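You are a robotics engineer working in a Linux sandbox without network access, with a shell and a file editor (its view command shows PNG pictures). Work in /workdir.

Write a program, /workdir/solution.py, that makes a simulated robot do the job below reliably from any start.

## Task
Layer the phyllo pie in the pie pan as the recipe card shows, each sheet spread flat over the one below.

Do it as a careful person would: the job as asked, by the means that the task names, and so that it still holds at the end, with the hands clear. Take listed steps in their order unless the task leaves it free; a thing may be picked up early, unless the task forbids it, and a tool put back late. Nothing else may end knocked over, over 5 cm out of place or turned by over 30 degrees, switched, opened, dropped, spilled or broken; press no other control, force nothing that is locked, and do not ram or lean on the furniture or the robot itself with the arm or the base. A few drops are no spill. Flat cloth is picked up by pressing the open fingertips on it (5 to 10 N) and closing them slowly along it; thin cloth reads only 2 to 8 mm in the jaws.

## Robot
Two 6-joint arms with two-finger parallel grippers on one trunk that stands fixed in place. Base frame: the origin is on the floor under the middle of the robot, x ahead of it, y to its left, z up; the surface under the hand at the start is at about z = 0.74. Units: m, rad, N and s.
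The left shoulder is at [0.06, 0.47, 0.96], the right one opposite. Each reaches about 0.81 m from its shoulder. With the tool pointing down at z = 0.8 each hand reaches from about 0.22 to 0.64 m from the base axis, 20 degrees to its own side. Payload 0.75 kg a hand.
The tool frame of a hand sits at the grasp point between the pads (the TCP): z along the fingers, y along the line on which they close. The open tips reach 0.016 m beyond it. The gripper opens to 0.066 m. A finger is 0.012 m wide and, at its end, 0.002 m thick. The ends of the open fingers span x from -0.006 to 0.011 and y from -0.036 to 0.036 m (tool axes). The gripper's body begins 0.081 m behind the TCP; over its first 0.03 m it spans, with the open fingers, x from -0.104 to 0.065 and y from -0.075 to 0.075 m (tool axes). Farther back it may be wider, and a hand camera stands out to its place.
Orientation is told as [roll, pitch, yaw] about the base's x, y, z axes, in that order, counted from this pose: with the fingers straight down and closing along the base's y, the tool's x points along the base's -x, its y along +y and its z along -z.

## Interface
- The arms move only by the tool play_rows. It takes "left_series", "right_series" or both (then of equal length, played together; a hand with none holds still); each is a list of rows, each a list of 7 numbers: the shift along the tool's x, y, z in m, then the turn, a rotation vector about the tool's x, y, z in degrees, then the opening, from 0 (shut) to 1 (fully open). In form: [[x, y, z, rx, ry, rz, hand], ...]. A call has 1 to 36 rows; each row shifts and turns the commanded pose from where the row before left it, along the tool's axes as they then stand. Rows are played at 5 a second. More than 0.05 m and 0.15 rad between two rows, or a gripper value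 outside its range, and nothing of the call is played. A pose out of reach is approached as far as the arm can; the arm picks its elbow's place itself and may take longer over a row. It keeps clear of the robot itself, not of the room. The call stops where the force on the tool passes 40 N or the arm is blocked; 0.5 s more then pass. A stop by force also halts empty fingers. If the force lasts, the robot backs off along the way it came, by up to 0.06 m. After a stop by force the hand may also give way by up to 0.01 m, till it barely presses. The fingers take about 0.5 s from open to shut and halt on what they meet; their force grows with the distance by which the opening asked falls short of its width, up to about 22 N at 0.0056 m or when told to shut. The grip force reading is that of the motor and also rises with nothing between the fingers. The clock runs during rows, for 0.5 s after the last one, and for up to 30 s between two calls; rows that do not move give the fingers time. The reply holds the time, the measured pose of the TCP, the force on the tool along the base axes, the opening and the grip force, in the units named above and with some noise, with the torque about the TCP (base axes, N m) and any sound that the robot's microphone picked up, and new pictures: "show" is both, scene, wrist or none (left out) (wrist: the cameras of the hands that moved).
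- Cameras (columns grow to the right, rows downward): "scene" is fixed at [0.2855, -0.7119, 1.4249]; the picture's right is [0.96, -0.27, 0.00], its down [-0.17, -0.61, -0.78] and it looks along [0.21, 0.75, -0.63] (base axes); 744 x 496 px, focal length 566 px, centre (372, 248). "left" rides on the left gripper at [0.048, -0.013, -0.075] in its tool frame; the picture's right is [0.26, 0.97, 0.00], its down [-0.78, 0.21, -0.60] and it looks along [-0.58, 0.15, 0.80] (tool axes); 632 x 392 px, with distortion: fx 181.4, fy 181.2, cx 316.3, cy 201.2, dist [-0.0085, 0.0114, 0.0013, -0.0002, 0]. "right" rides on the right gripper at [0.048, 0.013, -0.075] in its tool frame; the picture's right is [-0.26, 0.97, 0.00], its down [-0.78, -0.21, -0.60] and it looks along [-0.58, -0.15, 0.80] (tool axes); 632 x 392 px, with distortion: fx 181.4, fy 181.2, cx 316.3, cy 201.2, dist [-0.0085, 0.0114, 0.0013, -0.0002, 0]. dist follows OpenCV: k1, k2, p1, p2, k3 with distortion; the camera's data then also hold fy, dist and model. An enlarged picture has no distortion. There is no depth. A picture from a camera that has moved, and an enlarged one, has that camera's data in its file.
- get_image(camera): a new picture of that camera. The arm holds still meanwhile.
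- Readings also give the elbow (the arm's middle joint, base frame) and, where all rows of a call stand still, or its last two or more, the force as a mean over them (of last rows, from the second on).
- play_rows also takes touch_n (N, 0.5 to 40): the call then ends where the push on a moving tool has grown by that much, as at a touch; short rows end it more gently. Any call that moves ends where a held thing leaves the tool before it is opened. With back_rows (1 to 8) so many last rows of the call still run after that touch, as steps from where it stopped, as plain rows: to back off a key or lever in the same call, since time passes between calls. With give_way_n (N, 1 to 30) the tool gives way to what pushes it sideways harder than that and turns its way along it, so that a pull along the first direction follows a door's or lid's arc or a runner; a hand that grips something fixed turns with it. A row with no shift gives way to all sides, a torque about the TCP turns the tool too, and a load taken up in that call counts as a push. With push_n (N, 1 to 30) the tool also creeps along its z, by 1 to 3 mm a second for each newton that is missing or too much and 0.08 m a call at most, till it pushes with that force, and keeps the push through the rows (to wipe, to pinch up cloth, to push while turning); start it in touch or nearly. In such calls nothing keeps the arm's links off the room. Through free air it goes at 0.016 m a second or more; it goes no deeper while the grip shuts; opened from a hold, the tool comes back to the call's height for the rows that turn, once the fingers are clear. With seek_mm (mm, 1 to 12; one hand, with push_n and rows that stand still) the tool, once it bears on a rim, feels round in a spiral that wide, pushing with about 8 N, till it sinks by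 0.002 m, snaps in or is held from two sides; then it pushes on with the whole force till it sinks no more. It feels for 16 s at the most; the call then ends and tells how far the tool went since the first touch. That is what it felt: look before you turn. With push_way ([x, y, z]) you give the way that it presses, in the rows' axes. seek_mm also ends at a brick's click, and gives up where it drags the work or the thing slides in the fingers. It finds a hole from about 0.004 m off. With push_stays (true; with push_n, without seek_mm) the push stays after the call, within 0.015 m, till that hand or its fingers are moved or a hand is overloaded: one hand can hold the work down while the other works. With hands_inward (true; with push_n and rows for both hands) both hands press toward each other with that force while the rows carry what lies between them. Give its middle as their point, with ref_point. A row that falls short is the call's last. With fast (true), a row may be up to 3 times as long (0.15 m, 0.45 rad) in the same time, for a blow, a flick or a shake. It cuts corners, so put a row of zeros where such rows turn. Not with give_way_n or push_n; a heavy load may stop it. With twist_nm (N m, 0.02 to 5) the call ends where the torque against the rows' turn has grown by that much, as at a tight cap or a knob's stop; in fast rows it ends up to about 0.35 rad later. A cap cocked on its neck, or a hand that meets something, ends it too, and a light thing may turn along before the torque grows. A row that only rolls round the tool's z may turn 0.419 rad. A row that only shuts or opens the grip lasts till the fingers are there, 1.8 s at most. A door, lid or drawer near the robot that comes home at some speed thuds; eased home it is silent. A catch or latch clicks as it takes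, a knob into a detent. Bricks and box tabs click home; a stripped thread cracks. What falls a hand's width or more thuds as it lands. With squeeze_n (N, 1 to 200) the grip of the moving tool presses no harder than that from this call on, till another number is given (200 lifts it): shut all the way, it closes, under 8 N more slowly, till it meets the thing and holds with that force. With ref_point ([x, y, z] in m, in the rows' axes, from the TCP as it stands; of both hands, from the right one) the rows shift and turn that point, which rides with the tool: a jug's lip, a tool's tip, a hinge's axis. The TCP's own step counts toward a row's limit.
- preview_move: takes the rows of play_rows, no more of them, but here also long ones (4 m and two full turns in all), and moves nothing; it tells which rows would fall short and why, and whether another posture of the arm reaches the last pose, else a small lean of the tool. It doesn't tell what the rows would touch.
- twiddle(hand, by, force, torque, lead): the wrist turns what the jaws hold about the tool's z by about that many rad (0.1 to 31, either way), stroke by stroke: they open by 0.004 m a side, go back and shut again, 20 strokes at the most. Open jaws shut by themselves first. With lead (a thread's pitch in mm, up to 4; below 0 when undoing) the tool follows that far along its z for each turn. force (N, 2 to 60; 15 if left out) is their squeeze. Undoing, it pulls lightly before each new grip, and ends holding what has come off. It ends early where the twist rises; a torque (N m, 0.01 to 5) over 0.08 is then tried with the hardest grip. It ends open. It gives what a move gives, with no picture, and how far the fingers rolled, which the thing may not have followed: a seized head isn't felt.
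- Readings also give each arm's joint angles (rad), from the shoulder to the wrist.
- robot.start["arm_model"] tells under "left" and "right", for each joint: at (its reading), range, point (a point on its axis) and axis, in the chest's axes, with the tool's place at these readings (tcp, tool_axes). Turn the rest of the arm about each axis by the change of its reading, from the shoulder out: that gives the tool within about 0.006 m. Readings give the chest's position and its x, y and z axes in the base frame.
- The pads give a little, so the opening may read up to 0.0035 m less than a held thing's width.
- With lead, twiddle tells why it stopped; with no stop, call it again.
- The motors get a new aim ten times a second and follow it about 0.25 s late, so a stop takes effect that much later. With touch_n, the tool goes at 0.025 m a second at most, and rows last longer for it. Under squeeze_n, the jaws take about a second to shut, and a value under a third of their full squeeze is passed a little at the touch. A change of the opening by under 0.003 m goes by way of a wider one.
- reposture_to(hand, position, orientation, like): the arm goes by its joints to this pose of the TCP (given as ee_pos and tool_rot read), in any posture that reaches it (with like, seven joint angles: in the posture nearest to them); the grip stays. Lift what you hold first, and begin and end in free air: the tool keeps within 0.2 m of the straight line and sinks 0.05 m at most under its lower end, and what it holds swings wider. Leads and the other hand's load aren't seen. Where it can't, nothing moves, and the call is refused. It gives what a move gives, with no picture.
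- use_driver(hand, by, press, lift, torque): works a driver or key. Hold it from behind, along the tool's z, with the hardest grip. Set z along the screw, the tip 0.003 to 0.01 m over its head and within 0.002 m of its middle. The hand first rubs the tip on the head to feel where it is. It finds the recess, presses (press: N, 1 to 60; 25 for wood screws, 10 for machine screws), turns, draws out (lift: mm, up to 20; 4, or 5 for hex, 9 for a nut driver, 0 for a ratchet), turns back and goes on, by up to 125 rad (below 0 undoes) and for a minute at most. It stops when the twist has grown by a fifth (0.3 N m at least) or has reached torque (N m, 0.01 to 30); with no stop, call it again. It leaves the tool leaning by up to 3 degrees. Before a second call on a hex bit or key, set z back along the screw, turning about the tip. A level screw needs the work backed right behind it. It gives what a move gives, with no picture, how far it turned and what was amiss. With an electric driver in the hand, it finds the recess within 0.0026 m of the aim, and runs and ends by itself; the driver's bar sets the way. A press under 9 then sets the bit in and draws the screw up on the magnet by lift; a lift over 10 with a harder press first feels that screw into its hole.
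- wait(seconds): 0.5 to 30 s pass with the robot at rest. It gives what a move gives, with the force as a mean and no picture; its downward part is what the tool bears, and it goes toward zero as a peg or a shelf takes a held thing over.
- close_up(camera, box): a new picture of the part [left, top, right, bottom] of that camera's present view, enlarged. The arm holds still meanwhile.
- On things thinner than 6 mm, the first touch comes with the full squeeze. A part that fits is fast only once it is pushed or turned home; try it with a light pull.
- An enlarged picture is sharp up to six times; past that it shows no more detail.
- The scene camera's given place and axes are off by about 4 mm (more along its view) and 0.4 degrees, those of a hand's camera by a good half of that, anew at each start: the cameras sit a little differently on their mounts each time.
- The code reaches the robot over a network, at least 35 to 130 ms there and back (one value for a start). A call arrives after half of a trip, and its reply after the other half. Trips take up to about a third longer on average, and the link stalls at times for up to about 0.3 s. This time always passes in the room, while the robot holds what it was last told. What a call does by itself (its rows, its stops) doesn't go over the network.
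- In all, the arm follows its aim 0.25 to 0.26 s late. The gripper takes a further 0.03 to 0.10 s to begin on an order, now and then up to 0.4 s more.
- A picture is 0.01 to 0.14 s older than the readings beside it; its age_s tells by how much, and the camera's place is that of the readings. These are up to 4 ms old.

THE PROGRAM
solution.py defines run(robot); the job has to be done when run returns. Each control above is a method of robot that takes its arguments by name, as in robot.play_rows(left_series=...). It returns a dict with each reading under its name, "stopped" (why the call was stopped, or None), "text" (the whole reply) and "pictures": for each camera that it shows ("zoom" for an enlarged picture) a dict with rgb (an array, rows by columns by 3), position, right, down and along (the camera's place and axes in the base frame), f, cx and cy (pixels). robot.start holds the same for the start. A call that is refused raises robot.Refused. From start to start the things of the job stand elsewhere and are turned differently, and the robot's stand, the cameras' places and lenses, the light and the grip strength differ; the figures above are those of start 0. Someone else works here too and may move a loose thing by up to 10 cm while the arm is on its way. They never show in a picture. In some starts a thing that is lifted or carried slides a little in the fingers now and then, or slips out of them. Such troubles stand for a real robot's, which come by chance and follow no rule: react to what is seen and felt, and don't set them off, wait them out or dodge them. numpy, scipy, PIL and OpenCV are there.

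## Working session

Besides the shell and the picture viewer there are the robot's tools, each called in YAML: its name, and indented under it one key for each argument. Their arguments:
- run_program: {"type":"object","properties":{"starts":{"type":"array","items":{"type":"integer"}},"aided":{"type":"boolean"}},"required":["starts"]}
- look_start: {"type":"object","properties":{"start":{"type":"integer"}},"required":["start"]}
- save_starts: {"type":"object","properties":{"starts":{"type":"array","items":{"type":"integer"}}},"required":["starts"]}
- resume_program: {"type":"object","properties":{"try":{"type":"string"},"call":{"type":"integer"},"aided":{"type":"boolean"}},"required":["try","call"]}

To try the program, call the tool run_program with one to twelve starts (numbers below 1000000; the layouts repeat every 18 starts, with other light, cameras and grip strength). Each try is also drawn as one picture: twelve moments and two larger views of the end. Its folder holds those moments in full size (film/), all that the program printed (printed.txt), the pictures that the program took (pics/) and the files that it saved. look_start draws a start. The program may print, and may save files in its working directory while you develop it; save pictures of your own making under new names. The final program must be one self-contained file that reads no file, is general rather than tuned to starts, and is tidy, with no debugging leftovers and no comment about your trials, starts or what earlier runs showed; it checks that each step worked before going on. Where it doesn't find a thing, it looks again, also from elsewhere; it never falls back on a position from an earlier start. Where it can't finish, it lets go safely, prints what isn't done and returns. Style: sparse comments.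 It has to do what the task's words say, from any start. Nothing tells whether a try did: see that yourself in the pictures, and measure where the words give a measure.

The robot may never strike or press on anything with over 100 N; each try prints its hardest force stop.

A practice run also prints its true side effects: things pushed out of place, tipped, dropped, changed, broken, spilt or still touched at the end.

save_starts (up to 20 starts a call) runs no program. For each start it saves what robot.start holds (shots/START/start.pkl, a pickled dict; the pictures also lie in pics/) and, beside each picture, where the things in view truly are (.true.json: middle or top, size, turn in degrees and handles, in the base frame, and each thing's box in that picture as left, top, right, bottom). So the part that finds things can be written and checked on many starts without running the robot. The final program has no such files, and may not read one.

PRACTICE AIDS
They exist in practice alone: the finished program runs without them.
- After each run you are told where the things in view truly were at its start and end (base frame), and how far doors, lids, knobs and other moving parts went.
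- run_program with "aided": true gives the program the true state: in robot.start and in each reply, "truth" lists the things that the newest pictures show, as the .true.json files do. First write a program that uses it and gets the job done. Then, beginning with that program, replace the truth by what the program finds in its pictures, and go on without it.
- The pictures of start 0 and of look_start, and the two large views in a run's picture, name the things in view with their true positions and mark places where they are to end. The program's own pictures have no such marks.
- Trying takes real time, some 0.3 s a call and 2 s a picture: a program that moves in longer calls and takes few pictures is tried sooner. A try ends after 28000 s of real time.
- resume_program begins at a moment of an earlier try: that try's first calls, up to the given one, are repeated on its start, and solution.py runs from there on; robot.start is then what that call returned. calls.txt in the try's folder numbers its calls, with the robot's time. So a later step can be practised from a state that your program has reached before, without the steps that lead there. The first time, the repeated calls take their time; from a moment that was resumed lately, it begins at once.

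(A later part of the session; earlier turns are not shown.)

```bash
cd /workdir && cat src/b_see.py
```

```text
# ---------------------------------------------------------------- seeing

# The fingers' silhouettes in the left camera, in focal lengths from the picture's centre.
SHUT_FINGERS = [[(-1.2, 1.2), (-.68, .35), (-.6, 0), (-.47, -.16), (-.3, -.13), (.03, -.23), (.52, .05), (.8, .08),
                 (.93, .38), (1.2, 1.2)]]
OPEN_FINGERS = [[(-1.8, -.38), (-1.1, -.27), (-.31, -.3), (-.3, -.22), (-.95, 1.2), (-1.8, 1.2)],
                [(.29, -.04), (.33, -.14), (1., .2), (1.4, .25), (1.8, .5), (1.8, 1.2), (.5, 1.2)]]


def sample(image, uv):
    uv = np.float32(uv - 0.5)
    flat = uv.reshape(-1, uv.shape[-2], 2)
    return cv2.remap(image, flat, None, cv2.INTER_LINEAR).reshape(uv.shape[:-1] + image.shape[2:])


def ramp(value, low, high):
    return np.clip((value - low) / (high - low), 0, 1)


def hues(rgb):
    """Brightness, redness and yellowness of colours given relative to the table's."""
    r, g, b = np.moveaxis(rgb + 0.04, -1, 0)
    return g - 0.04, np.log(r / g), np.log(g / b)


def gold(rgb):
    return 1.4 * rgb[..., 1] - rgb[..., 2]


def likeness(kind, rgb):
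    light, red, yellow = hues(rgb)
    if kind == 'sheet':
        return ramp(light, 1.1, 1.3) * ramp(yellow, 0.03, 0.08) * ramp(yellow, 0.38, 0.28)
    if kind == 'board':
        return ramp(red, 0.12, 0.24) * ramp(yellow, 0.6, 0.45)
    if kind == 'mat':
        return ramp(red + yellow, -0.2, -0.45)
    if kind == 'butter':
        return ramp(yellow, 0.13, 0.25) * ramp(red, 0.35, 0.25) * ramp(light, 0.3, 0.5)
    return ramp(light, 1.1, 1.45) * ramp(yellow, 0.13, 0.07)


class View:
    """A picture, with a correction (turn about the TCP, then shift) of its camera's given place."""

    def __init__(self, picture, arm):
        self.picture, self.arm = picture, arm
        self.rgb = cv2.GaussianBlur(np.asarray(picture['rgb'], np.float32), (0, 0), 0.6)
        self.position = np.array(picture['position'], float)
        self.axes = np.array([picture[k] for k in ('right', 'down', 'along')], float)
        self.focal = np.array([picture['f'], picture.get('fy', picture['f'])])
        self.centre = np.array([picture['cx'], picture['cy']])
        self.pivot, self.tool = arm.reading()
        self.guess = np.r_[self.tool @ turn_of(arm.twist), 0, 0, 0]
        self.fix, self.doubt = self.guess + np.r_[0, 0, 0, arm.shift], np.repeat([0.04, 0.004], 3)
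        free = np.ones(self.rgb.shape[:2], np.uint8)
        for finger in (SHUT_FINGERS if arm.width < 0.01 else OPEN_FINGERS):
            cv2.fillPoly(free, [np.int32(np.array(finger) * (SIDE[arm.side], 1) * self.focal + self.centre)], 0)
        self.supports = None
        self.free = cv2.erode(free, np.ones((7, 7)), borderValue=0).astype(np.float32)
        if arm.white is None:
            rgb, seen = self.look_at(place((0.48, 0, 0), square(0.45, 0.01)[27:63], TABLE), 1.)
            arm.white = np.median(rgb[seen], 0)

    def eye(self, fix=None):
        fix = self.fix if fix is None else fix
        T = turn(fix[:3])
        return self.pivot + fix[3:] + T @ (self.position - self.pivot), self.axes @ T.T

    def project(self, points, fix=None):
        position, axes = self.eye(fix)
        d = (points - position) @ axes.T
        xy = d[..., :2] / np.maximum(d[..., 2:], 0.3 * norm(d, axis=-1, keepdims=True))
        k1, k2, p1, p2, k3 = self.picture.get('dist', (0,) * 5)
        x, y, r = xy[..., 0], xy[..., 1], dot(xy, xy)
        s = 1 + r * (k1 + r * (k2 + r * k3))
        bent = np.stack([x * s + 2 * p1 * x * y + p2 * (r + 2 * x * x),
                         y * s + p1 * (r + 2 * y * y) + 2 * p2 * x * y], -1)
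        return bent * self.focal + self.centre

    def colours(self, uv, white=None):
        return sample(self.rgb, uv) / (self.arm.white if white is None else white), sample(self.free, uv) > 0.99

    def look_at(self, points, white=None):
        """Colours at these points and whether they are in sight."""
        return self.colours(self.project(points), white)

    def correct_arm(self):
        self.arm.twist, self.arm.shift = turn(self.tool.T @ self.fix[:3]), self.fix[3:].copy()


class Shape:
    """A flat rectangular thing at pose (x, y, yaw), lying on another shape or on the table."""

    def __init__(self, kind, pose, on=None):
        self.kind, self.on, self.pose = kind, on, np.array(pose, float)
        self.size, self.thickness = np.array(SIZES[kind][:2]), SIZES[kind][2]
        self.guess, self.doubt = self.pose.copy(), np.array([0.05, 0.05, 0.3])

    def outline(self, spacing=0.005):
        points, normals = [], []
        margin = {'pan': 0.025, 'board': 0.012, 'mat': 0.012}.get(self.kind, 0.004)
        for axis in (0, 1):
            half = self.size[1 - axis] / 2 - margin
            along = np.linspace(-half, half, max(int(2 * half / spacing), 10))
            for normal in (np.eye(2)[axis], -np.eye(2)[axis]):
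                points.append(normal * self.size / 2 + np.outer(along, np.eye(2)[1 - axis]))
                normals.append(np.tile(normal, (len(along), 1)))
        return np.vstack(points), np.vstack(normals)

    def underside(self, P):
        """Heights of the thing's underside at these points."""
        flat = np.zeros(P.shape[:-1])
        if self.on is None:
            return flat + (BOARD_TOP - self.thickness if self.kind == 'board' else TABLE)
        if self.on.kind == 'pan':
            return flat + PAN_FLOOR + 0.002
        top, beyond = self.on.underside(P) + self.on.thickness, self.on.beyond
        if self.kind == 'sheet':
            return np.maximum(top - 13 * beyond(P).max(-1).clip(0) ** 2, TABLE)
        middle = beyond(place(self.pose, (0, 0)))
        corners = beyond(place(self.pose, self.size / 2 * [(1, 1), (1, -1), (-1, 1), (-1, -1)]))
        if corners.min(0).max() > -0.002:
            return flat + TABLE
        edge, tipped = middle.argmax(), ramp(middle.max(), -0.002, 0.004)
        return top - tipped * self.on.thickness * beyond(P)[..., edge] / max(corners[:, edge].max(), 0.01)

    def beyond(self, P):
        return abs(local(self.pose, P)[..., :2]) - self.size / 2

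    def rim(self, eye):
        """Points of the outline as seen from eye, in the thing's own frame, and their outward normals."""
        points, normals = self.outline()
        P = place(self.pose, points)
        side_shows = dot(place((0, 0, self.pose[2]), normals), eye - P) > 0
        return np.c_[points, self.underside(P) + self.thickness * ~(side_shows & (self.kind in SOLID_COLOURED))], normals


SOLID_COLOURED, FILLINGS = ('board', 'mat', 'butter'), ('butter', 'feta')


def wall_shows(P, outward, eye):
    return dot(outward, eye - P) < 0.2 * (eye[2] - RIM)


def edge_strength(kind, rgb):
    """How much each place along outward colour profiles looks like that thing's edge."""
    light, red, yellow = hues(rgb)
    if kind == 'pan':
        return 5 * gaussian_filter1d(light, 1.5, order=1) * ramp(gaussian_filter1d(light, 1.5), 1.1, 0.9)
    light = light / (light.mean(-1, keepdims=True) + 0.1)
    tint = {'board': red, 'mat': -(red + yellow) / 2, 'butter': gold(rgb) / 2}.get(kind, light)
    return -5 * gaussian_filter1d(tint, 2., order=1)


def match(view, shape, covers, reach):
    """Finds the shape's edges within reach pixels of where they are expected."""
    eye = view.eye()[0]
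    points, normals = shape.rim(eye)
    P, normals = place(shape.pose, points), place((0, 0, shape.pose[2]), normals)
    uv = view.project(P)
    along = view.project(P + 1e-3 * np.cross(UP, normals)) - uv
    across = unit(along[:, ::-1] * (1, -1) + 1e-9)
    across *= np.sign(dot(across, view.project(P + 1e-3 * normals) - uv))[:, None]
    offsets = np.arange(-reach - 2, reach + 2.1, 0.5)
    rgb, seen = view.colours(uv[:, None] + offsets[:, None] * across[:, None])
    seen = minimum_filter1d(seen, 7)
    shown = seen[:, len(offsets) // 2] & (norm(along, axis=1) > 0.1) & (unit(eye - P)[:, 2] > 0.35)
    if shape.kind == 'pan':
        dough = likeness('sheet', rgb[:, len(offsets) // 2 - 4:len(offsets) // 2 + 1]).mean(1)
        shown &= wall_shows(P, normals, eye) & (dough < 0.4)
    if shape.kind == 'sheet':
        shown &= points[:, 1] > -SHEET[1] / 2 + 1e-3
    for cover in covers:
        through = P + (eye - P) * ((cover.underside(P) - P[:, 2]) / (eye[2] - P[:, 2]))[:, None]
        shown &= cover.beyond(through).max(-1) > 0.003
    strength = edge_strength(shape.kind, rgb) * seen
    best = 4 + (strength * np.exp(-0.5 * (offsets / (1.5 * reach)) ** 2))[:, 4:-4].argmax(1)
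    low, peak, high = (strength[np.arange(len(best)), best + i] for i in (-1, 0, 1))
    found = shown & (peak > 0.05) & (peak >= np.maximum(low, high))
    offset = offsets[best] + 0.25 * (high - low) / np.maximum(2 * peak - low - high, 1e-6)
    tolerance = np.maximum(2, 0.002 * view.focal[0] / norm(P - eye, axis=1))
    return points[found], across[found], (dot(uv, across) + offset)[found], tolerance[found], shown.sum()


def fit(views, shapes, reaches):
    """Adjusts cameras and shapes until the outlines lie on the pictures' edges; notes each shape's support."""
    parts = views + shapes
    guess, doubt = (np.concatenate([getattr(part, k) for part in parts]) for k in ('guess', 'doubt'))
    x = (np.concatenate([v.fix for v in views] + [s.pose for s in shapes]) - guess) / doubt

    def unpack(x):
        fixes, poses = np.split(guess + x * doubt, [6 * len(views)])
        return fixes.reshape(-1, 6), poses.reshape(-1, 3)

    def misses(x):
        fixes, poses = unpack(x)
        return [dot(views[i].project(place(poses[j], points), fixes[i]), across) - target
                for i, j, points, across, target, *_ in matches]

    for reach in reaches:
        matches = [(i, j, *match(view, shape, [s for s in shapes if s.on is shape],
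                                 reach if view.supports is None else min(reach, 4)))
                   for i, view in enumerate(views) for j, shape in enumerate(shapes)
                   if view is views[-1] or shape.kind not in FILLINGS]
        for scale in np.maximum(0.7, reach * np.array([0.5, 0.25, 0.12])):
            weight = 0.3 / np.sqrt(1 + (np.concatenate(misses(x)) / scale) ** 2)
            x = least_squares(lambda y: np.r_[weight * np.concatenate(misses(y)), y], x, max_nfev=2).x
        for view, fix in zip(views, unpack(x)[0]):
            view.fix = fix
        for shape, pose in zip(shapes, unpack(x)[1]):
            shape.pose = pose
    hits, shown = np.zeros((2, len(views), len(shapes)))
    for (i, j, *_, tolerance, count), miss in zip(matches, misses(x)):
        hits[i, j], shown[i, j] = (abs(miss) < tolerance).sum(), count
    for view, supports in zip(views, hits / (shown + 5)):
        view.supports = supports
    for shape, support in zip(shapes, hits.sum(0) / (shown.sum(0) + 5)):
        shape.support = support


def square(half, cell):
    steps = np.arange(-half, half, cell) + cell / 2
    return np.stack(np.meshgrid(steps, steps, indexing='ij'), -1)


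def mean_over(image, size, cell):
    return cv2.blur(np.float32(image), tuple(int(s / cell / 2) * 2 + 1 for s in size[::-1]),
                    borderType=cv2.BORDER_REPLICATE)


def patch_score(views, kind, P, cell):
    """How well a rectangle around each point has the thing's colour while its surroundings do not."""
    size, scores = np.array(SIZES[kind][:2]), []
    outer = size + size[1] / 3
    share = size.prod() / outer.prod()
    for view in views:
        rgb, seen = view.look_at(P)
        mask, sure = likeness(kind, rgb) * seen, 1.
        if kind == 'board':
            mask, sure = np.maximum(mask, likeness('sheet', rgb)), ramp(mean_over(mask, size, cell), -0.02, 0.03)
        mask = np.where(seen, mask, 0.4)
        inside = mean_over(mask, size, cell)
        scores.append(sure * (inside - 0.7 * (mean_over(mask, outer, cell) - share * inside) / (1 - share)))
    return np.max(scores, 0)


def outline_score(views, kind, P, cell, on_dough=False):
    """How well all four edges of the thing show around each point."""
    sights, size, total = [(view.eye()[0], *view.look_at(P)) for view in views], SIZES[kind], 1.
    for axis, sign in product((0, 1), (1, -1)):
        edges, weights = 0.03, 0.1
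        for eye, rgb, seen in sights:
            light, red, yellow = hues(rgb)
            seen = minimum_filter1d(seen, 5, axis)
            if kind == 'pan':
                inside = np.roll(light, 2 * sign, axis)
                edge = ramp(light / (inside + 0.01), 1.05, 1.25) * ramp(inside, 1., 0.8) * (abs(red + yellow) < 0.25)
                edge = maximum_filter1d(edge, 3, axis)
                seen &= wall_shows(P, sign * unit(P.take(1, axis) - P.take(0, axis))[0], eye)
                seen &= np.roll(likeness('sheet', rgb), sign, axis) < 0.5
            else:
                tint = gold(rgb) if kind == 'butter' else np.where(yellow < 0.2, np.log(light + 0.05), -3)
                if on_dough:
                    tint = np.log(rgb[..., 2] + 0.05) * (-1.5 if kind == 'butter' else 2.5)
                edge = sum(share * ramp(np.roll(tint, k * sign, axis) - np.roll(tint, -k * sign, axis), 0.05, 0.35)
                           for k, share in ((3, 0.7), (1, 0.3)))
            edges, weights = edges + edge * seen, weights + seen
        line = mean_over(edges / weights, np.roll((cell, 0.8 * size[1 - axis]), axis), cell)
        total = total * np.roll(line, -sign * round(size[axis] / 2 / cell), axis).clip(0.02)
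    return total ** 0.25


def search(score_of, views, kind, z, centre, distance, cell, yaws, avoid=()):
    """Places within that distance of centre where a thing of this kind seems to lie, as (score, pose), best first."""
    found, (length, width, _) = [], SIZES[kind]
    grid = square(distance + length / 2 + 0.015, cell)
    for yaw in yaws:
        P = place((*centre[:2], yaw), grid, z)
        score = score_of(views, kind, P, cell)
        score[(P[..., 0] < 0.22) | (P[..., 0] > 0.76) | (norm(grid, axis=-1) > distance)] = 0
        for shape in avoid:
            score[shape.beyond(P).max(-1) < 0.3 * width] = 0
        peaks = np.argwhere((score == maximum_filter(score, 9)) & (score > 0.25))
        found += [(float(score[i, j]), np.r_[P[i, j, :2], yaw]) for i, j in peaks]
    best = []
    for score, pose in sorted(found, key=lambda f: -f[0]):
        if all(norm(pose[:2] - other[:2]) > 0.9 * width for _, other in best):
            best.append((score, pose))
    return best


def fan(middle, half, step):
    return middle + rad(np.arange(-half, half + 1, step))


def find_room(views, before=None):
    """Board, mat and pan, with the cameras' places corrected on them; None if one is not seen.

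    The pan is first sought where it stood before, as dough may hide much of it."""
    found = [search(patch_score, views, 'board', BOARD_TOP, (0.48, -0.22), 0.3, 0.006, fan(0, 36, 6)),
             search(patch_score, views, 'mat', TABLE, (0.48, 0.3), 0.3, 0.006, fan(0, 42, 6))]
    if not all(found):
        return None
    board, mat = (Shape(kind, best[0][1]) for kind, best in zip(('board', 'mat'), found))
    fit(views, [board, mat], (25, 14, 8, 4))
    tries = [((0.48, 0.05, 0), 0.27, 21, 0.42)]
    if before:
        tries.insert(0, (carried(before[2].pose, before[0].pose, board.pose), 0.02, 3, 0.28))
    for centre, distance, turned, enough in tries:
        pans = search(outline_score, views, 'pan', RIM, centre, distance, 0.003, fan(centre[2], turned, 3), [board, mat])
        if pans and pans[0][0] > enough:
            break
    else:
        return None
    shapes = [board, mat, Shape('pan', pans[0][1])]
    for shape, old in zip(shapes, before or ()):
        if norm((shape.pose - old.pose)[:2]) < 0.03:
            shape.guess[:2], shape.doubt[:2] = old.pose[:2], 0.005
    fit(views, shapes, (4, 4, 3))
    if min(shape.support for shape in shapes) > 0.3 and min(view.supports.max() for view in views) > 0.6:
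        return shapes


def coverage(views, kind, P):
    """How much each of these points looks like that kind of thing; nan where no camera sees it."""
    sights = [view.look_at(P) for view in views]
    count = sum(seen.astype(float) for _, seen in sights)
    return sum(likeness(kind, rgb) * seen for rgb, seen in sights) / np.where(count, count, np.nan)


def find_top_sheet(views, board):
    """The uppermost sheet of the shingled pile, which is the leftmost."""
    grid = square(0.16, 0.002)[50:110]
    covered = np.nan_to_num(coverage(views[-1:], 'sheet', place(board.pose, grid, BOARD_TOP))).mean(0) > 0.5
    if covered.sum() * 0.002 < 0.7 * SHEET[1]:
        return None
    middle = place(board.pose, (-0.019, grid[0, covered, 1].max() - SHEET[1] / 2))
    return Shape('sheet', (*middle[:2], board.pose[2]), board)


def filling_near(view, kind, centre, distance):
    """The (score, pose) of a filling of this kind within that distance of centre."""
    found = search(outline_score, [view], kind, TABLE + 0.013, centre, distance, 0.0015,
                   fan(0, 42 if kind == 'butter' else 87, 6))
    return found[0] if found and found[0][0] > 0.45 else None


def find_fillings(view, kind, mat, avoid):
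    """Fillings of this kind on the mat or the table, surest first."""
    rough = search(patch_score, [view], kind, TABLE + 0.013, (0.48, 0.3), 0.38, 0.004, rad((0, 45, 90, 135)), avoid)
    found = filter(None, (filling_near(view, kind, pose, 0.025) for _, pose in rough[:8]))
    fillings = []
    for _, pose in sorted(found, key=lambda f: -f[0]):
        if all(norm(pose[:2] - other.pose[:2]) > 0.03 for other in fillings):
            fillings.append(Shape(kind, pose, mat))
    return fillings


def fillings_in_pan(views, kind, pan, level):
    """Places in the pan's frame of the fillings of this kind that lie open on the dough."""
    found = search(partial(outline_score, on_dough=True), views, kind, level + 0.01, pan.pose, 0.14, 0.002,
                   fan(0, 40 if kind == 'butter' else 85, 10))
    return [local(pan.pose, pose)[:2] for score, pose in found if score > 0.68 and within(pan.pose, PAN, pose, -0.03)]


def filled(views, pan, level):
    """The share of a sheet's place in the pan that is bright with dough."""
    sights = [view.look_at(place(pan.pose, square(0.1, 0.005)[:, 6:34], level)) for view in views]
    seen = np.any([seen for _, seen in sights], 0)
    return np.any([seen & (rgb[..., 1] > 1.1) for rgb, seen in sights], 0).sum() / max(seen.sum(), 1)
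```

```bash
cd /workdir && cat src/c_plan.py src/d_main.py
```

```text
# ---------------------------------------------------------------- planning

CORNER = np.array([-SHEET[0] / 2, SHEET[1] / 2])
GRIP_Z, BITE, ENTRY = 0.782, 0.019, 0.025
ASKEW = -np.arctan2(SHEET[1], SHEET[0])
DRAG_HEIGHT, DROP_HEIGHT, LAST_PULL, OVERSHOOT = 0.12, 0.026, 0.05, 0.02
VIA, SWEEP, BOW = (0.03, -0.1), rad(-22), 0.01
Plan = namedtuple('Plan', 'cost side flip tips axes')
Grip = namedtuple('Grip', 'cost width take put')


def overlap(p, R, width, pan, board, outside, inside, room=0.02):
    """How deep the hand would stand in the room's things, given the heights in and around the pan."""
    P = p[..., None, :] + hand_points(width) @ np.swapaxes(R, -1, -2)
    floor = np.where(within(pan, PAN, P, 0.006), max(outside, RIM + 0.006), outside)
    floor[within(pan, PAN, P, -0.02)] = inside
    floor[within(board, BOARD, P, 0.002)] = BOARD_TOP + 0.004
    floor[P[..., 0] < STAND_FRONT + room] = STAND_TOP + 0.035
    card = np.minimum(TABLE + (local(pan, P)[..., 0] - 0.15) / 0.3, 1.03)
    floor = np.where(abs(local(pan, P)[..., 1]) < 0.2, np.maximum(floor, card), floor)
    return (floor - P[..., 2]).max(-1).clip(0, 0.03) / 0.002


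def span(length, height, friction=0.45):
    """Ground covered by a strip that is lifted at one end and just begins to slide."""
    lying = np.linspace(length - 1e-3, 1e-3, 80)
    a, free = friction * lying, length - lying
    return np.interp(height, np.hypot(free, a) - a, lying + a * np.arcsinh(free / a))


def drag_path(sheet, held, pan, level):
    """The (fingertip, sheet's yaw, slope) along the way: over the rim corner first, then down along the diagonal.

    The way down bows to the left, so that the hanging near corner does not jam on the pan's right wall."""
    length = norm(CORNER + held)
    start, end = place(sheet, -CORNER, BOARD_TOP), place(pan, -CORNER, level)
    crossing, ahead = place(pan, -CORNER + VIA, RIM), end + LAST_PULL * pointing(pan[2] + ASKEW)
    keys = [(*start, sheet[2], GRIP_Z - BOARD_TOP),
            (*(start + 0.2 * (crossing - start)), pan[2] + SWEEP, 0.9 * DRAG_HEIGHT),
            (*crossing, pan[2] + SWEEP, DRAG_HEIGHT),
            (*(ahead + OVERSHOOT * pointing(pan[2] + np.pi / 2)), pan[2], DRAG_HEIGHT),
            (*(end - 0.003 * pointing(pan[2] + ASKEW)), pan[2], DROP_HEIGHT)]
    stages = [(place(sheet, held, GRIP_Z), sheet[2], rad(35))]
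    for k in range(1, 14):
        *tail, yaw, height = PchipInterpolator((0, 3, 6, 9, 13), keys)(k)
        aside = np.interp(k, (8, 10, 12, 13), (0, BOW, BOW, -0.002)) * pointing(pan[2] + np.pi / 2)
        tip = tail - span(length, height) * pointing(yaw + ASKEW) + height * UP + aside
        stages.append((tip, yaw, rad(np.interp(height, (DROP_HEIGHT, 0.13), (33, 55)))))
    return stages


def at_tip(tip, R, width=0., flip=1):
    """The TCP that puts the lower fingertip at tip."""
    return tip - TIP * R[..., 2] - flip * R[..., 1] * width / 2


def scoop_path(sheet, z):
    """The lower fingertip before the overhanging corner, under it, raising it and ready to grip."""
    e, slope = unit(z * (1, 1, 0)), -z[..., 2:]
    x, y = np.moveaxis(e @ yawed(sheet[2]), -1, 0)[:2]
    edge = place(sheet, CORNER + (0.010, -0.010)) - 0.010 * e / np.maximum(x, -y)[..., None]
    low = np.maximum(0.763 - BITE * slope, TABLE + 0.007) * UP
    under = edge + BITE * np.sqrt(1 - slope ** 2) * e
    return (edge - ENTRY * e + low, under + low, under + 0.002 * e + 0.766 * UP, edge + (BITE + 0.003) * e + GRIP_Z * UP)


def cheapest(costs, links):
    total, back = costs[0], []
    for cost, link in zip(costs[1:], links):
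        ways = total[:, None] + link
        back.append(ways.argmin(0))
        total = ways.min(0) + cost
    picks = [total.argmin()]
    for b in back[::-1]:
        picks.append(b[picks[-1]])
    return total.min(), picks[::-1]


def heading(z, normal):
    """Where a hand pointing along z would point if the sheet in its fingers were bent back flat."""
    flat = z - (z[..., 2] + dot(z, normal))[..., None] / (1 + normal[..., 2:]) * (normal + UP)
    return np.arctan2(flat[..., 1], flat[..., 0])


def plan_sheet(side, flip, sheet, board, pan, level, keep=None):
    """Chooses the hand's orientation all along the way; flip says which finger goes under the sheet.

    The sheet turns with the hand, so the hand has to lay it down at the angle at which it took it."""
    held = CORNER + (0.018, -0.016) if keep is None else local(sheet, scoop_path(sheet, keep)[-1])[:2]
    stages = drag_path(sheet, held, pan, level)
    skew, pitch = (g.ravel() for g in np.meshgrid(np.arange(-130, 101, 8), (25, 30, 35, 40, 45, 51, 58, 65, 73)))
    z = pointing(sheet[2] + rad(skew), rad(pitch))
    axes = [frame(z, -flip * UP)]
    before, under = (at_tip(tip, axes[0], JAW, flip) for tip in scoop_path(sheet, z)[:2])
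    trouble = [3 * strain(side, p, axes[0]) + overlap(p, axes[0], JAW, pan, board, TABLE + 0.005, level + 0.004)
               for p in (before, under)]
    costs = [10 * np.maximum(*trouble) + ((pitch - 38) / 10) ** 2 + ((skew + 30) / 30) ** 2
             + 1e3 * ((skew > 15) | (skew < -100) | (pitch > 60))]
    if keep is not None:
        costs[0] += 2e3 * (1 - z @ keep)
    wrists, angles = [joints(side, under, axes[0])[0][:, 3:]], []
    weights = np.r_[5, np.full(len(stages) - 5, 1), 2, 3, 5, 8]
    for i, (tip, yaw, slope) in enumerate(stages):
        normal = pointing(yaw + ASKEW, slope - np.pi / 2)
        last, R = i == len(stages) - 1, frame(z, -flip * normal)
        width = 0.04 if i == 0 else 0.02 * last
        p = at_tip(tip, R, width, flip)
        trouble = strain(side, p, R) + overlap(p, R, width, pan, board, RIM + 0.004, level + 0.004)
        if last:
            trouble += overlap(p + retreat(R), R, width, pan, board, TABLE, TABLE, 0.008)
        costs.append(10 * trouble + weights[i] * (np.arcsin(np.clip(z @ normal, -1, 1)) / 0.5) ** 2)
        angles.append(heading(z, -flip * R[..., 1]) - yaw)
        wrists.append(joints(side, p, R)[0][:, 3:])
        axes.append(R)
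    links = [2 * ((a[:, None] - b) ** 2).sum(-1) + 20 * (1 - z @ z.T) for a, b in zip(wrists, wrists[1:])]
    links[0] *= 0.6
    slack = rad(np.r_[2, np.full(len(stages) - 5, 12), 10, 7, 4, 2])
    cost, picks = min(cheapest(costs[:1] + [c + (wrap(a - angle) / s) ** 2 for c, a, s in zip(costs[1:], angles, slack)],
                               links) for angle in rad(np.arange(-80, 41, 5)))
    return Plan(cost, side, flip, [stage[0] for stage in stages], [R[k] for R, k in zip(axes, picks)])


def retreat(R):
    """The step that draws the fingers out from under a laid corner."""
    return 0.012 * UP - 0.035 * unit(R[..., 2] * (1, 1, 0))


def best_plan(*layout):
    return min((plan_sheet(side, flip, *layout) for side in SIDE for flip in (1, -1)), key=lambda plan: plan.cost)


def above(point, azimuth, pitch, R):
    """The TCP that has the fingertips just over the height of point, with the pads at it."""
    return at_tip(point + (0.002 + 0.007 * np.cos(pitch)) * UP + 0.005 * np.cos(pitch) * pointing(azimuth), R)


def best_grip(item, others, pan, board, goal, keep=None):
    """The easiest way for the left hand to take a filling and set it down flat at goal."""
    middle, grips = place(item.pose, (0, 0)), []
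    turns = pan[2] + rad(np.arange(-180, 180, 15))
    for pitch, room in product(rad((40, 45, 52, 60, 70, 80, 90)), (0.02, 0.012)):
        width, Rs = item.size[1] + room, facing(turns, pitch)
        ps = above(goal + 0.006 * UP, turns, pitch, Rs)
        putting = (10 * (strain('left', ps, Rs) + overlap(ps, Rs, width, pan, board, TABLE, TABLE))
                   + 3 * strain('left', ps + 0.07 * UP, Rs) + 2 * wrap(turns - pan[2], np.pi / 2) ** 2)
        for quarter, askew in product(range(0, 360, 90 if item.kind == 'butter' else 180), (0, -18, 18)):
            azimuth = item.pose[2] + rad(quarter + askew)
            sides = np.outer((0.5, -0.5), pointing(azimuth + np.pi / 2))
            over_mat = item.on.beyond(middle + sides * width).max(-1) < 0.008
            low = np.maximum(item.underside(middle + sides * item.size[1]), over_mat * (TABLE + item.on.thickness))
            R = turn(np.arctan2(low[0] - low[1], width) * pointing(azimuth)) @ facing(azimuth, pitch)
            p = above(middle + low.mean() * UP, azimuth, pitch, R)
            cost = (10 * (strain('left', p, R) + overlap(p, R, width, pan, board, TABLE - 0.01, TABLE))
                    + 3 * strain('left', p + 0.08 * UP, R) + 4 * (np.pi / 2 - pitch) ** 2 - 150 * room + abs(askew))
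            hand = p + hand_points(width) @ R.T
            for other in others:
                beside = hand[hand[:, 2] < other.underside(hand) + other.thickness + 0.003]
                cost += 4e3 * (0.004 - other.beyond(beside).max(-1)).max(initial=0)
            if keep is not None:
                cost += 50 * norm(turn_of(keep.T @ R)) ** 2
            costs = cost + putting + 0.3 * ((joints('left', ps, Rs)[0] - joints('left', p, R)[0])[:, 3:] ** 2).sum(1)
            grips.append(Grip(costs.min(), width, (p, R), (ps[costs.argmin()], Rs[costs.argmin()])))
    return min(grips, key=lambda grip: grip.cost)


# ---------------------------------------------------------------- the job

# Where the hands look from: x, y, z, azimuth and pitch of the left hand, mirrored for the right.
OUTLOOKS = ((0.245, 0.24, 1.25, -10, 72), (0.22, 0.29, 1.29, -15, 68), (0.24, 0.33, 1.2, -15, 74),
            (0.33, 0.3, 1.22, -20, 76))
SLOTS = (0.05, -0.05)
GRIPPED = {'butter': (0.029, 0.036), 'feta': (0.035, 0.0445)}
TRIES = 5


class Trouble(Exception):
    pass


class Cook:
    def __init__(self, robot):
        self.robot, self.arms = robot, {side: Arm(robot, side) for side in SIDE}
        self.outlooks = dict.fromkeys(SIDE)
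        self.views = self.board = self.mat = self.pan = None
        self.level = PAN_FLOOR

    def look(self, side):
        return View(self.robot.get_image(camera=side)['pictures'][side], self.arms[side])

    def go(self, side, pose):
        arm, self.outlooks[side] = self.arms[side], None
        for _ in range(2):
            with suppress(self.robot.Refused):
                if arm.jump(*pose):
                    return
            arm.move([raised(arm.pose(), 0.08)])
        raise Trouble(f'the {side} arm was stopped on its way')

    def withdraw(self, outlook=OUTLOOKS[0]):
        x, y, z, azimuth, pitch = outlook
        for side, arm in sorted(self.arms.items(), key=lambda item: -item[1].pose()[0][2]):
            if self.outlooks[side] != outlook:
                self.go(side, (np.array([x, SIDE[side] * y, z]), facing(SIDE[side] * rad(azimuth), rad(pitch))))
                arm.grip(0, 1)
                self.outlooks[side] = outlook

    def survey(self, wanted='the pan', find=lambda: True, first=0):
        """Looks over the table, from one place after another until find() gives something."""
        for i in range(len(OUTLOOKS)):
            self.withdraw(OUTLOOKS[(first + i) % len(OUTLOOKS)])
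            self.views = [self.look(side) for side in SIDE]
            room = find_room(self.views, self.pan and (self.board, self.mat, self.pan))
            if room:
                self.board, self.mat, self.pan = room
                found = find()
                if found:
                    return found
        raise Trouble(f'cannot see {wanted}')

    def close_look(self, view, things, reaches, support=0.5):
        """Locates the hand among the things; False if the first of them is not where it was."""
        before = things[0].pose.copy()
        fit(self.views + [view], list(dict.fromkeys(things + [self.board, self.mat, self.pan])), reaches)
        if view.supports[0] < support or norm(view.fix[3:]) > 0.02 or norm((things[0].pose - before)[:2]) > 0.03:
            return False
        view.correct_arm()
        return True

    def give_up(self):
        """Opens the hands where they are and takes them away."""
        with suppress(Trouble, self.robot.Refused):
            for side, arm in self.arms.items():
                if self.outlooks[side] is None:
                    arm.grip(1)
            self.withdraw()

    # ------------------------------------------------------------ sheets

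    def scoop(self, sheet):
        """Slips one finger under the sheet's overhanging corner and shuts; gives the plan if the corner is held."""
        def poses(height=0.):
            R = plan.axes[0]
            return [(at_tip(tip + height * UP, R, JAW, plan.flip), R) for tip in scoop_path(sheet.pose, R[:, 2])]

        plan = best_plan(sheet.pose, self.board.pose, self.pan.pose, self.level)
        arm = self.arms[plan.side]
        self.go(plan.side, (at_tip(plan.tips[-1] + 0.12 * UP, plan.axes[-1]), plan.axes[-1]))
        view = self.look(plan.side)
        if not self.close_look(view, [self.pan], (20, 10, 5, 4), 0.25):
            return None
        self.views.append(view)
        self.go(plan.side, poses(0.11)[0])
        arm.move([(*poses(0.09)[0], 1.), poses(0.07)[0]], step=0.02, squeeze_n=200)
        for height, reaches in ((0.03, (30, 15, 8, 4)), (0., (12, 6, 4))):
            if not self.close_look(self.look(plan.side), [sheet], reaches):
                arm.move([poses(0.11)[0]])
                return None
            plan = plan_sheet(plan.side, plan.flip, sheet.pose, self.board.pose, self.pan.pose, self.level,
                              plan.axes[0][:, 2])
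            arm.move([poses(height)[0]], step=0.015, learn=0.7)
        tip, R = scoop_path(sheet.pose, plan.axes[0][:, 2])[-1], plan.axes[1]
        closing = [(at_tip(tip + 0.003 * UP * (w < 0.6), R, w * JAW, plan.flip), R, w) for w in (0.6, 0.45, 0.3, 0.15, 0.)]
        if arm.move(poses()[1:2], step=0.008) and arm.move(poses()[2:] + closing, step=0.008):
            arm.grip(0, 2, squeeze_n=6)
            if holds_sheet(arm):
                return plan
        self.let_go(arm)

    def let_go(self, arm):
        """Opens a little and draws the fingers out from under the sheet."""
        p, R = arm.true_goal()
        flip, opening = -np.sign(R[2, 1]), max(arm.opening, 0.3)
        tip = p + TIP * R[:, 2] + flip * R[:, 1] * arm.opening * JAW / 2
        steps = [(0, (arm.opening + opening) / 2), (0, opening), (retreat(R), opening)]
        arm.move([(at_tip(tip + step, R, w * JAW, flip), R, w) for step, w in steps], step=0.012)
        arm.move([raised(arm.true_goal(), 0.1)], step=0.015)

    def drag(self, plan):
        arm = self.arms[plan.side]
        path = [(at_tip(tip, R), R) for tip, R in zip(plan.tips[1:], plan.axes[2:])]
        for i in range(0, len(path), 4):
            if i >= len(path) / 3:
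                self.views[-1].correct_arm()
            arm.move(path[i:i + 4], step=0.012, swing=0.07)
            if not holds_sheet(arm):
                break
        self.let_go(arm)

    def lies_spread(self, below, taken):
        """Whether dough fills the pan and hides the filling below, and the sheet taken is gone from the board."""
        rest = find_top_sheet(self.views, self.board)
        return (filled(self.views, self.pan, self.level) > 0.8 and (not rest or rest.pose[1] < taken.pose[1] - 0.015)
                and not (below and fillings_in_pan(self.views, below, self.pan, self.level - SIZES[below][2])))

    def add_sheet(self, below):
        for attempt in range(TRIES):
            sheet = self.survey('a sheet on the board', lambda: find_top_sheet(self.views, self.board), attempt)
            plan = self.scoop(sheet)
            if plan:
                self.drag(plan)
                self.survey('the sheet lie spread in the pan', lambda: self.lies_spread(below, sheet))
                self.level += SIZES['sheet'][2]
                return
        raise Trouble('cannot get hold of the sheet')

    # ------------------------------------------------------------ fillings

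    def loose_fillings(self, kind):
        found = find_fillings(self.views[0], kind, self.mat, [self.board, self.pan])
        fit(self.views[::-1], found + [self.board, self.mat, self.pan], (4, 3))
        return [filling for filling in found if filling.support > 0.55]

    def slot(self, offset):
        return place(self.pan.pose, (offset, 0), self.level)

    def spot(self, view, item, others, reaches):
        """Finds the filling again from close by; False if it is gone."""
        before = self.mat.pose
        fit(self.views + [view], [self.mat, self.board, self.pan], 3 * np.array(reaches))
        for filling in [item] + others:
            filling.pose = filling.guess = carried(filling.pose, before, self.mat.pose)
        view.supports = None
        near = filling_near(view, item.kind, item.pose, 0.04)
        if near:
            item.pose = item.guess = near[1]
        return self.close_look(view, [item] + others, reaches, 0.4)

    def pick(self, item, others, offset):
        """Takes the filling gently; gives the grip if it is held."""
        def choose(keep=None):
            return best_grip(item, others, self.pan.pose, self.board.pose, self.slot(offset), keep)

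        arm, grip = self.arms['left'], choose()
        self.go('left', raised(grip.take, 0.11))
        arm.move([(*raised(grip.take, 0.085), 1.), raised(grip.take, 0.07)], step=0.015)
        for height, reaches in ((0.035, (15, 8, 4)), (0.018, (10, 5, 4))):
            if not self.spot(self.look('left'), item, others, reaches):
                arm.move([raised(grip.take, 0.11)])
                return None
            grip = choose(grip.take[1])
            arm.move([raised(grip.take, height + 0.02), raised(grip.take, height)], step=0.015, learn=0.7)
        opening = min(1., grip.width / JAW)
        arm.move([(*raised(grip.take, 0.016), opening), grip.take], step=0.006, learn=0.5)
        for height in (0., 0.003, 0.006):
            if height:
                arm.move([raised(grip.take, height)])
            arm.grip(0, 8, squeeze_n=3)
            if arm.width < GRIPPED[item.kind][1]:
                break
        held = holds(arm, item)
        if not held:
            arm.grip(opening)
        arm.move([raised(grip.take, 0.09)], step=0.015)
        return grip if held and holds(arm, item) else None

    def put(self, item, grip):
        arm = self.arms['left']
        arm.move([raised(grip.put, 0.09), raised(grip.put, 0.03)], learn=0.7)
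        held = holds(arm, item)
        if held:
            arm.move([grip.put], step=0.006)
        arm.grip(min(1., (item.size[1] + 0.012) / JAW))
        arm.move([raised(arm.true_goal(), 0.1)], step=0.015)
        return held

    def take_stock(self, kind, begun):
        """The free slots in the pan and the fillings to go there; None if the count does not add up."""
        free = list(SLOTS)
        for x, _ in fillings_in_pan(self.views, kind, self.pan, self.level)[:len(SLOTS)]:
            free.remove(min(free, key=lambda offset: abs(offset - x)))
        items = self.loose_fillings(kind)
        if len(items) == len(free) or (items and free and not begun):
            return free, items[:len(free)]

    def add_fillings(self, kind):
        brought = 0
        for tries in range(len(SLOTS) + TRIES):
            free, items = self.survey(f'all the {kind}', lambda: self.take_stock(kind, brought), tries - brought)
            if not free:
                self.level += SIZES[kind][2]
                return
            around = items + (self.loose_fillings('feta') if kind == 'butter' else [])
            beside = {item: [other for other in around if other is not item] for item in items}
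            cost = {(item, offset): best_grip(item, beside[item], self.pan.pose, self.board.pose, self.slot(offset)).cost
                    for item in items for offset in free}
            pairs = min((list(zip(items, order)) for order in permutations(free)), key=lambda ps: sum(map(cost.get, ps)))
            item, offset = min(pairs, key=cost.get)
            grip = self.pick(item, beside[item], offset)
            if grip and self.put(item, grip):
                brought += 1
        raise Trouble(f'cannot bring the {kind} into the pan')


def raised(pose, height):
    return pose[0] + height * UP, pose[1]


def holds_sheet(arm):
    return 0.0004 < arm.width < 0.01


def holds(arm, item):
    return GRIPPED[item.kind][0] < arm.width < GRIPPED[item.kind][1]


def run(robot):
    cook, below = Cook(robot), None
    for done, layer in enumerate(RECIPE):
        try:
            if layer == 'sheet':
                cook.add_sheet(below)
            else:
                cook.add_fillings(layer)
        except (Trouble, robot.Refused) as trouble:
            print(f'Stopped: {trouble}. Not done: {", ".join(RECIPE[done:])}.')
            cook.give_up()
            return
        below = layer
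    print('The pie is layered.')
```

```bash
cd /workdir && cat dev/mk.sh dev/hook.py; echo ------; cat dev/t22.py; echo -----; cat dev/d6.py; echo ----; cat dev/s3.py; ls; ls tries 2>/dev/null | tail -40
```

```text
#!/bin/bash
cd /workdir; cat src/a_core.py src/b_see.py src/c_plan.py src/d_main.py > final.py
if [ "$1" = final ]; then cp final.py solution.py; else cat final.py dev/aid.py dev/dbg.py dev/hook.py $@ > solution.py; fi
python -m py_compile solution.py && (python -m pyflakes final.py 2>/dev/null; true)


import traceback
def near(T,x):
    c=[t for t in things(T,{'mat':'filling board','board':'dough board'}.get(x.kind,x.kind)) if 'centre' in t]
    return min(c,key=lambda t:norm(np.array(t['centre'][:2])-x.pose[:2])) if c else None
def terr(x,T):
    t=near(T,x)
    if t is None: return '?'
    b=tsheet(t) if x.kind=='sheet' else tpose(t,off=np.pi/2); a=x.pose
    return '%d,%d,%.0f'%(round((a[0]-b[0])*1e3),round((a[1]-b[1])*1e3),np.degrees(wrap(a[2]-b[2],np.pi/2)))
def hook(cls,name):
    def deco(f):
        old=getattr(cls,name); setattr(cls,name,lambda s,*a,**k:f(s,lambda:old(s,*a,**k),*a,**k))
    return deco
STATE=dict(n=0,step='',known={},pre=None)
def tag(s,t): STATE['n']+=1; s.robot.tag='%02d%s'%(STATE['n'],t)
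def alltruth(s):
    T={}
    for x in s.robot.recent[-2:]:
        for t in x: T[t['name'],tuple(np.round(t.get('centre',0),2).ravel())]=t
    return list(T.values())
@hook(Cook,'survey')
def _(s,go,*a,**k):
    tag(s,'survey'); fail=None
    try: r=go()
    except Trouble as e: fail=e
    T=alltruth(s)
    if s.outlooks['left']!=OUTLOOKS[0]: log('  OUTLOOK',OUTLOOKS.index(s.outlooks['left']))
    if STATE['n']==1: log('room pan',terr(s.pan,T),'board',terr(s.board,T),'mat',terr(s.mat,T))
    for k in('pan','dough board','filling board'):
        for t in things(T,k)[:1]:
            if k in STATE['known'] and norm(STATE['known'][k]-t['centre'])>0.004: log('  MOVED',k,(t['centre']-STATE['known'][k]).round(3))
            STATE['known'][k]=np.array(t['centre'])
    if STATE['pre'] and things(T,'pan'):
        kind,pre=STATE['pre']; STATE['pre']=None
        new=[t for t in things(T,kind) if 'centre' in t]
        if new and kind=='sheet':
            t=max(new,key=lambda t:min([norm(np.array(t['own_corners'])-k) for k in pre]+[9])); log(STATE['msg'],'=>',showk(t,tpan(T)),'f%.2f'%filled(s.views,s.pan,s.level))
        elif new:
            t=min(new,key=lambda t:norm(t['centre']-pre)); log(STATE['msg'],'=> PUT',((local(tpan(T),np.array(t['centre']))-0.744*UP)*1e3).round().astype(int),'tilt',t['tilt'])
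    STATE['T']=T
    if fail: raise fail
    return r
@hook(Cook,'close_look')
def _(s,go,view,th,*a):
    r=go(); T=s.robot.recent[-1]
    (log if not r or view.supports[0]<(0.4 if th[0].kind=='pan' else 0.6) else lambda *a:builtins.print(*a,file=_calls))('   look',th[0].kind[0],'OK' if r else 'BAD','sup %.2f'%view.supports[0],'err',terr(th[0],T),'pan',terr(s.pan,STATE['T']),'tw',np.degrees(view.tool.T@view.fix[:3]).round(1),'sh',(view.fix[3:]*1e3).round().astype(int)); tag(s,'close'); return r
@hook(Cook,'scoop')
def _(s,go,sheet):
    tag(s,'close'); T=STATE['T']; t=near(T,sheet); r=go()
    STATE['msg']='sheet '+(pinfo(r,sheet.pose[2]) if r else 'MISSED')
    if not r: log(STATE['msg'])
    if r and t: STATE['pre']=('sheet',[np.array(x['own_corners']) for x in things(T,'sheet') if x is not t])
    return r
@hook(Cook,'pick')
def _(s,go,item,others,offset):
    tag(s,'close'); t=near(STATE['T'],item); r=go()
    STATE['msg']='%s t%s '%(item.kind,t and t['tilt'])+('c%.0f pitch %.0f w %.1f'%(r.cost,np.degrees(np.arcsin(-r.take[1][2,2])),s.arms['left'].width*1e3) if r else 'MISSED w %.1f'%(s.arms['left'].width*1e3))
    if not r: log(STATE['msg'])
    STATE['pre']=r and (item.kind,s.slot(offset)); STATE['yaw']=r and np.arctan2(r.put[1][1,1],r.put[1][0,1])+np.pi/2 or 0
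    return r
_drags=open('drag.pkl','wb')
@hook(Cook,'drag')
def _(s,go,plan):
    arm=s.arms[plan.side]; other='left' if plan.side=='right' else 'right'; tag(s,'drag'); rec=[]; pre=STATE['pre']
    def snap():
        T=things(s.robot.get_image(camera=other).get('truth',[]),'sheet'); p,R=arm.pose()
        K=max([np.array(t['own_corners']) for t in T],key=lambda K:min([norm(K-k) for k in pre[1]]+[9])) if T and pre else None
        rec.append(dict(tip=p+TIP*R[:,2],R=R,w=arm.width,K=K))
    def mv(*a,**k):
        r=Arm.move(arm,*a,**k)
        if SNAP: snap()
        else: rec.append(dict(w=arm.width))
        return r
    if SNAP: snap()
    arm.move=mv
    try: r=go()
    finally: del arm.move
    W=[x['w']*1e3 for x in rec if x['w']<0.01]; STATE['msg']+=' w%.1f-%.1f'%(W[0],W[-1])
    pickle.dump(dict(plan=tuple(plan),rec=rec,pan=s.pan.pose,board=s.board.pose,level=s.level,T=STATE['T']),_drags); _drags.flush()
    return r
SNAP=True
_run=run
def run(robot):
    robot=Tap(robot); builtins_print=print
    globals()['print']=lambda *a:(log(*a),builtins.print(*a))
    try: _run(robot)
    except Exception: log(traceback.format_exc()[-700:])
    log('end t',round(robot.last['clock']))
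------
exec(open('/workdir/dev/s2.py').read().split("def one")[0])
def one(run):
    D=data(run); n=int(run.split('start')[1]); arms={}; out=[]
    for i,d in enumerate(D):
        if d['cam']=='scene' or not('close' in d['tag'] or 'survey' in d['tag']): continue
        T=world(D,i,n); best=None
        for w in ((0,0,0),(.07,0,0),(-.07,0,0),(0,.07,0),(0,-.07,0)):
            v=view(d,arms); S=tshapes(T); sh=[t for t in things(d['truth'],'sheet') if 'own_corners' in t and t['centre'][2]>0.765 and t['centre'][1]<S[2].pose[1]-0.15]
            if sh: S.append(Shape('sheet',tsheet(max(sh,key=lambda t:local(S[0].pose,np.array(t['centre']))[1])),S[0]))
            v.fix[:3]=v.tool@np.array(w); v.doubt=np.repeat([.08,.02],3)
            for s in S: s.doubt=s.doubt*1e-4
            fit([v],S,(25,12,6,3)); q=np.sort(v.supports)[::-1]
            if best is None or q[:3].sum()>best[0]+0.02: best=(q[:3].sum(),v)
            if q[:3].sum()>2.1: break
        q,v=best; out.append((n,d['tag'],d['cam'],d['n'],q,v.tool.T@v.fix[:3],v.tool.T@v.fix[3:],v.pivot,v.tool,v.arm.width,d['read'][d['cam']+'_joint angles']))
    return out
if __name__=='__main__':
    import pickle
    runs=[r.split('/')[-1] for a in sys.argv[1:] for r in sorted(glob.glob('/workdir/runs/'+a+'*'))]
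    with mp.Pool(2) as p: R=sum(p.map(one,runs),[])
    pickle.dump(R,open('/tmp/t22.pkl','wb'))
-----
exec(open('/workdir/dev/dr.py').read().split("if __name__")[0])
def rigid(K):
    M=np.array([CORNER*(1,1),CORNER*(1,-1),-CORNER,CORNER*(-1,1)]); P=K[:,:2]-K[:,:2].mean(0)
    return np.r_[K[:,:2].mean(0),np.arctan2((M[:,0]*P[:,1]-M[:,1]*P[:,0]).sum(),(M*P).sum())]
rows=[]
for d in [x for a in sys.argv[1:] if a[0]!='-' for x in drags(a)]:
    P=d['plan']; R=[r for r in d['rec'] if r['K'] is not None]
    if len(R)<6 or not things(d['T'],'pan'): continue
    pan=tpan(d['T']); K=local(pan,R[-1]['K']); s=rigid(K)
    if norm(s[:2])>0.1: continue
    g,e=R[0],R[4]; K0=g['K']; dd=K0[3]-K0[0]+K0[2]-K0[1]; y0=np.arctan2(dd[1],dd[0]); dd=K0[2]-K0[3]; y0=np.arctan2(dd[1],dd[0])+np.pi/2
    h=lambda r:heading(r['R'][:,2],-P.flip*r['R'][:,1]); sk=h(g)-y0; pred=h(e)-sk-pan[2]
    A=place(s,CORNER)[:2]-CORNER; tip=local(pan,e['tip'])-local(d['pan'],P.tips[-1]); pit=lambda r:np.degrees(np.arcsin(-r['R'][2,2]))
    row=[d['n'],d['i'],SIDE[P.side],P.flip,np.degrees(sk),pit(g),pit(e),np.degrees(pred),np.degrees(s[2]-pred),*(s[:2]*1e3),*(A*1e3),*(tip*1e3),*((d['pan']-pan)[:2]*1e3),np.degrees(d['pan'][2]-pan[2])]; rows.append(row)
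    if '-v' in sys.argv: print('%d/%d %2d %2d sk%4.0f p%3.0f %3.0f pred%4.0f res%4.0f mid %3.0f,%3.0f A %3.0f,%3.0f tip %3.0f,%3.0f,%3.0f pan %3.0f,%3.0f,%2.0f'%tuple(row))
X=np.array(rows)
for side in(1,-1):
    for flip in(1,-1):
        m=(X[:,2]==side)&(X[:,3]==flip)
        if m.any(): print(side,flip,m.sum(),'pred,res,mid,A mean',X[m,7:13].mean(0),'std',X[m,7:13].std(0),'tip-pan',(X[m,13:15]-X[m,16:18]).mean(0),(X[m,13:15]-X[m,16:18]).std(0))
for i in range(3): m=X[:,1]==i; print('sheet',i,X[m,7:13].mean(0),X[m,7:13].std(0))
----
exec(open('/workdir/dev/s2.py').read().split("def one")[0])
def one(run):
    D=data(run); n=int(run.split('start')[1]); arms={}; room=None; out=[]; i=0
    while i<len(D):
        d=D[i]
        if 'survey' not in d['tag']: i+=1; continue
        T=world(D,i,n); views=[view(D[i],arms),view(D[i+1],arms)]; i+=2; t=time.time(); r=find_room(views,room)
        if views[0].supports is None: out.append((run,d['tag'],None,np.zeros((2,3)),0,0)); continue
        S=np.array([np.r_[v.supports,0][:3] for v in views]); rel=None
        if r:
            room=r; b,m,p=r; rel=np.r_[(local(b.pose,place(p.pose,(0,0)))-local(tboard(T),place(tpan(T),(0,0))))[:2]*1e3,np.degrees(p.pose[2]-b.pose[2]-tpan(T)[2]+tboard(T)[2]),(p.pose-tpan(T))[:2]*1e3]
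        out.append((run,d['tag'],rel,S,time.time()-t,np.degrees(norm(views[0].fix[:3]-views[1].fix[:3]))))
    return out
if __name__=='__main__':
    import pickle
    runs=[r.split('/')[-1] for a in sys.argv[1:] for r in sorted(glob.glob('/workdir/runs/'+a+'*'))]
    with mp.Pool(2) as p: R=sum(p.map(one,runs),[])
    pickle.dump(R,open('/tmp/s3.pkl','wb'))
    good=[r for r in R if r[2] is not None]; S=np.array([r[3].ravel() for r in good]); np.set_printoptions(precision=2)
    print(len(R),len(good),'time',np.mean([r[4] for r in R]).round(1)); print('L board,mat,pan R board,mat,pan'); print(np.percentile(S,[0,1,5,25,50],0))
    print('rel err pct',np.percentile(abs(np.array([r[2] for r in good])),[50,90,99,100],0), 'rel twist',np.percentile([r[5] for r in good],[50,90,100]))
    for r in R:
        if r[2] is None or r[3][:,:2].min()<0.55 or norm(r[2][:2])>8: print(r[0],r[1],r[2] if r[2] is None else r[2].round(),r[3].ravel())
MUJOCO_LOG.TXT
__pycache__
dev
final.py
pics
runs
shots
solution.py
src
start0
tab.py
```

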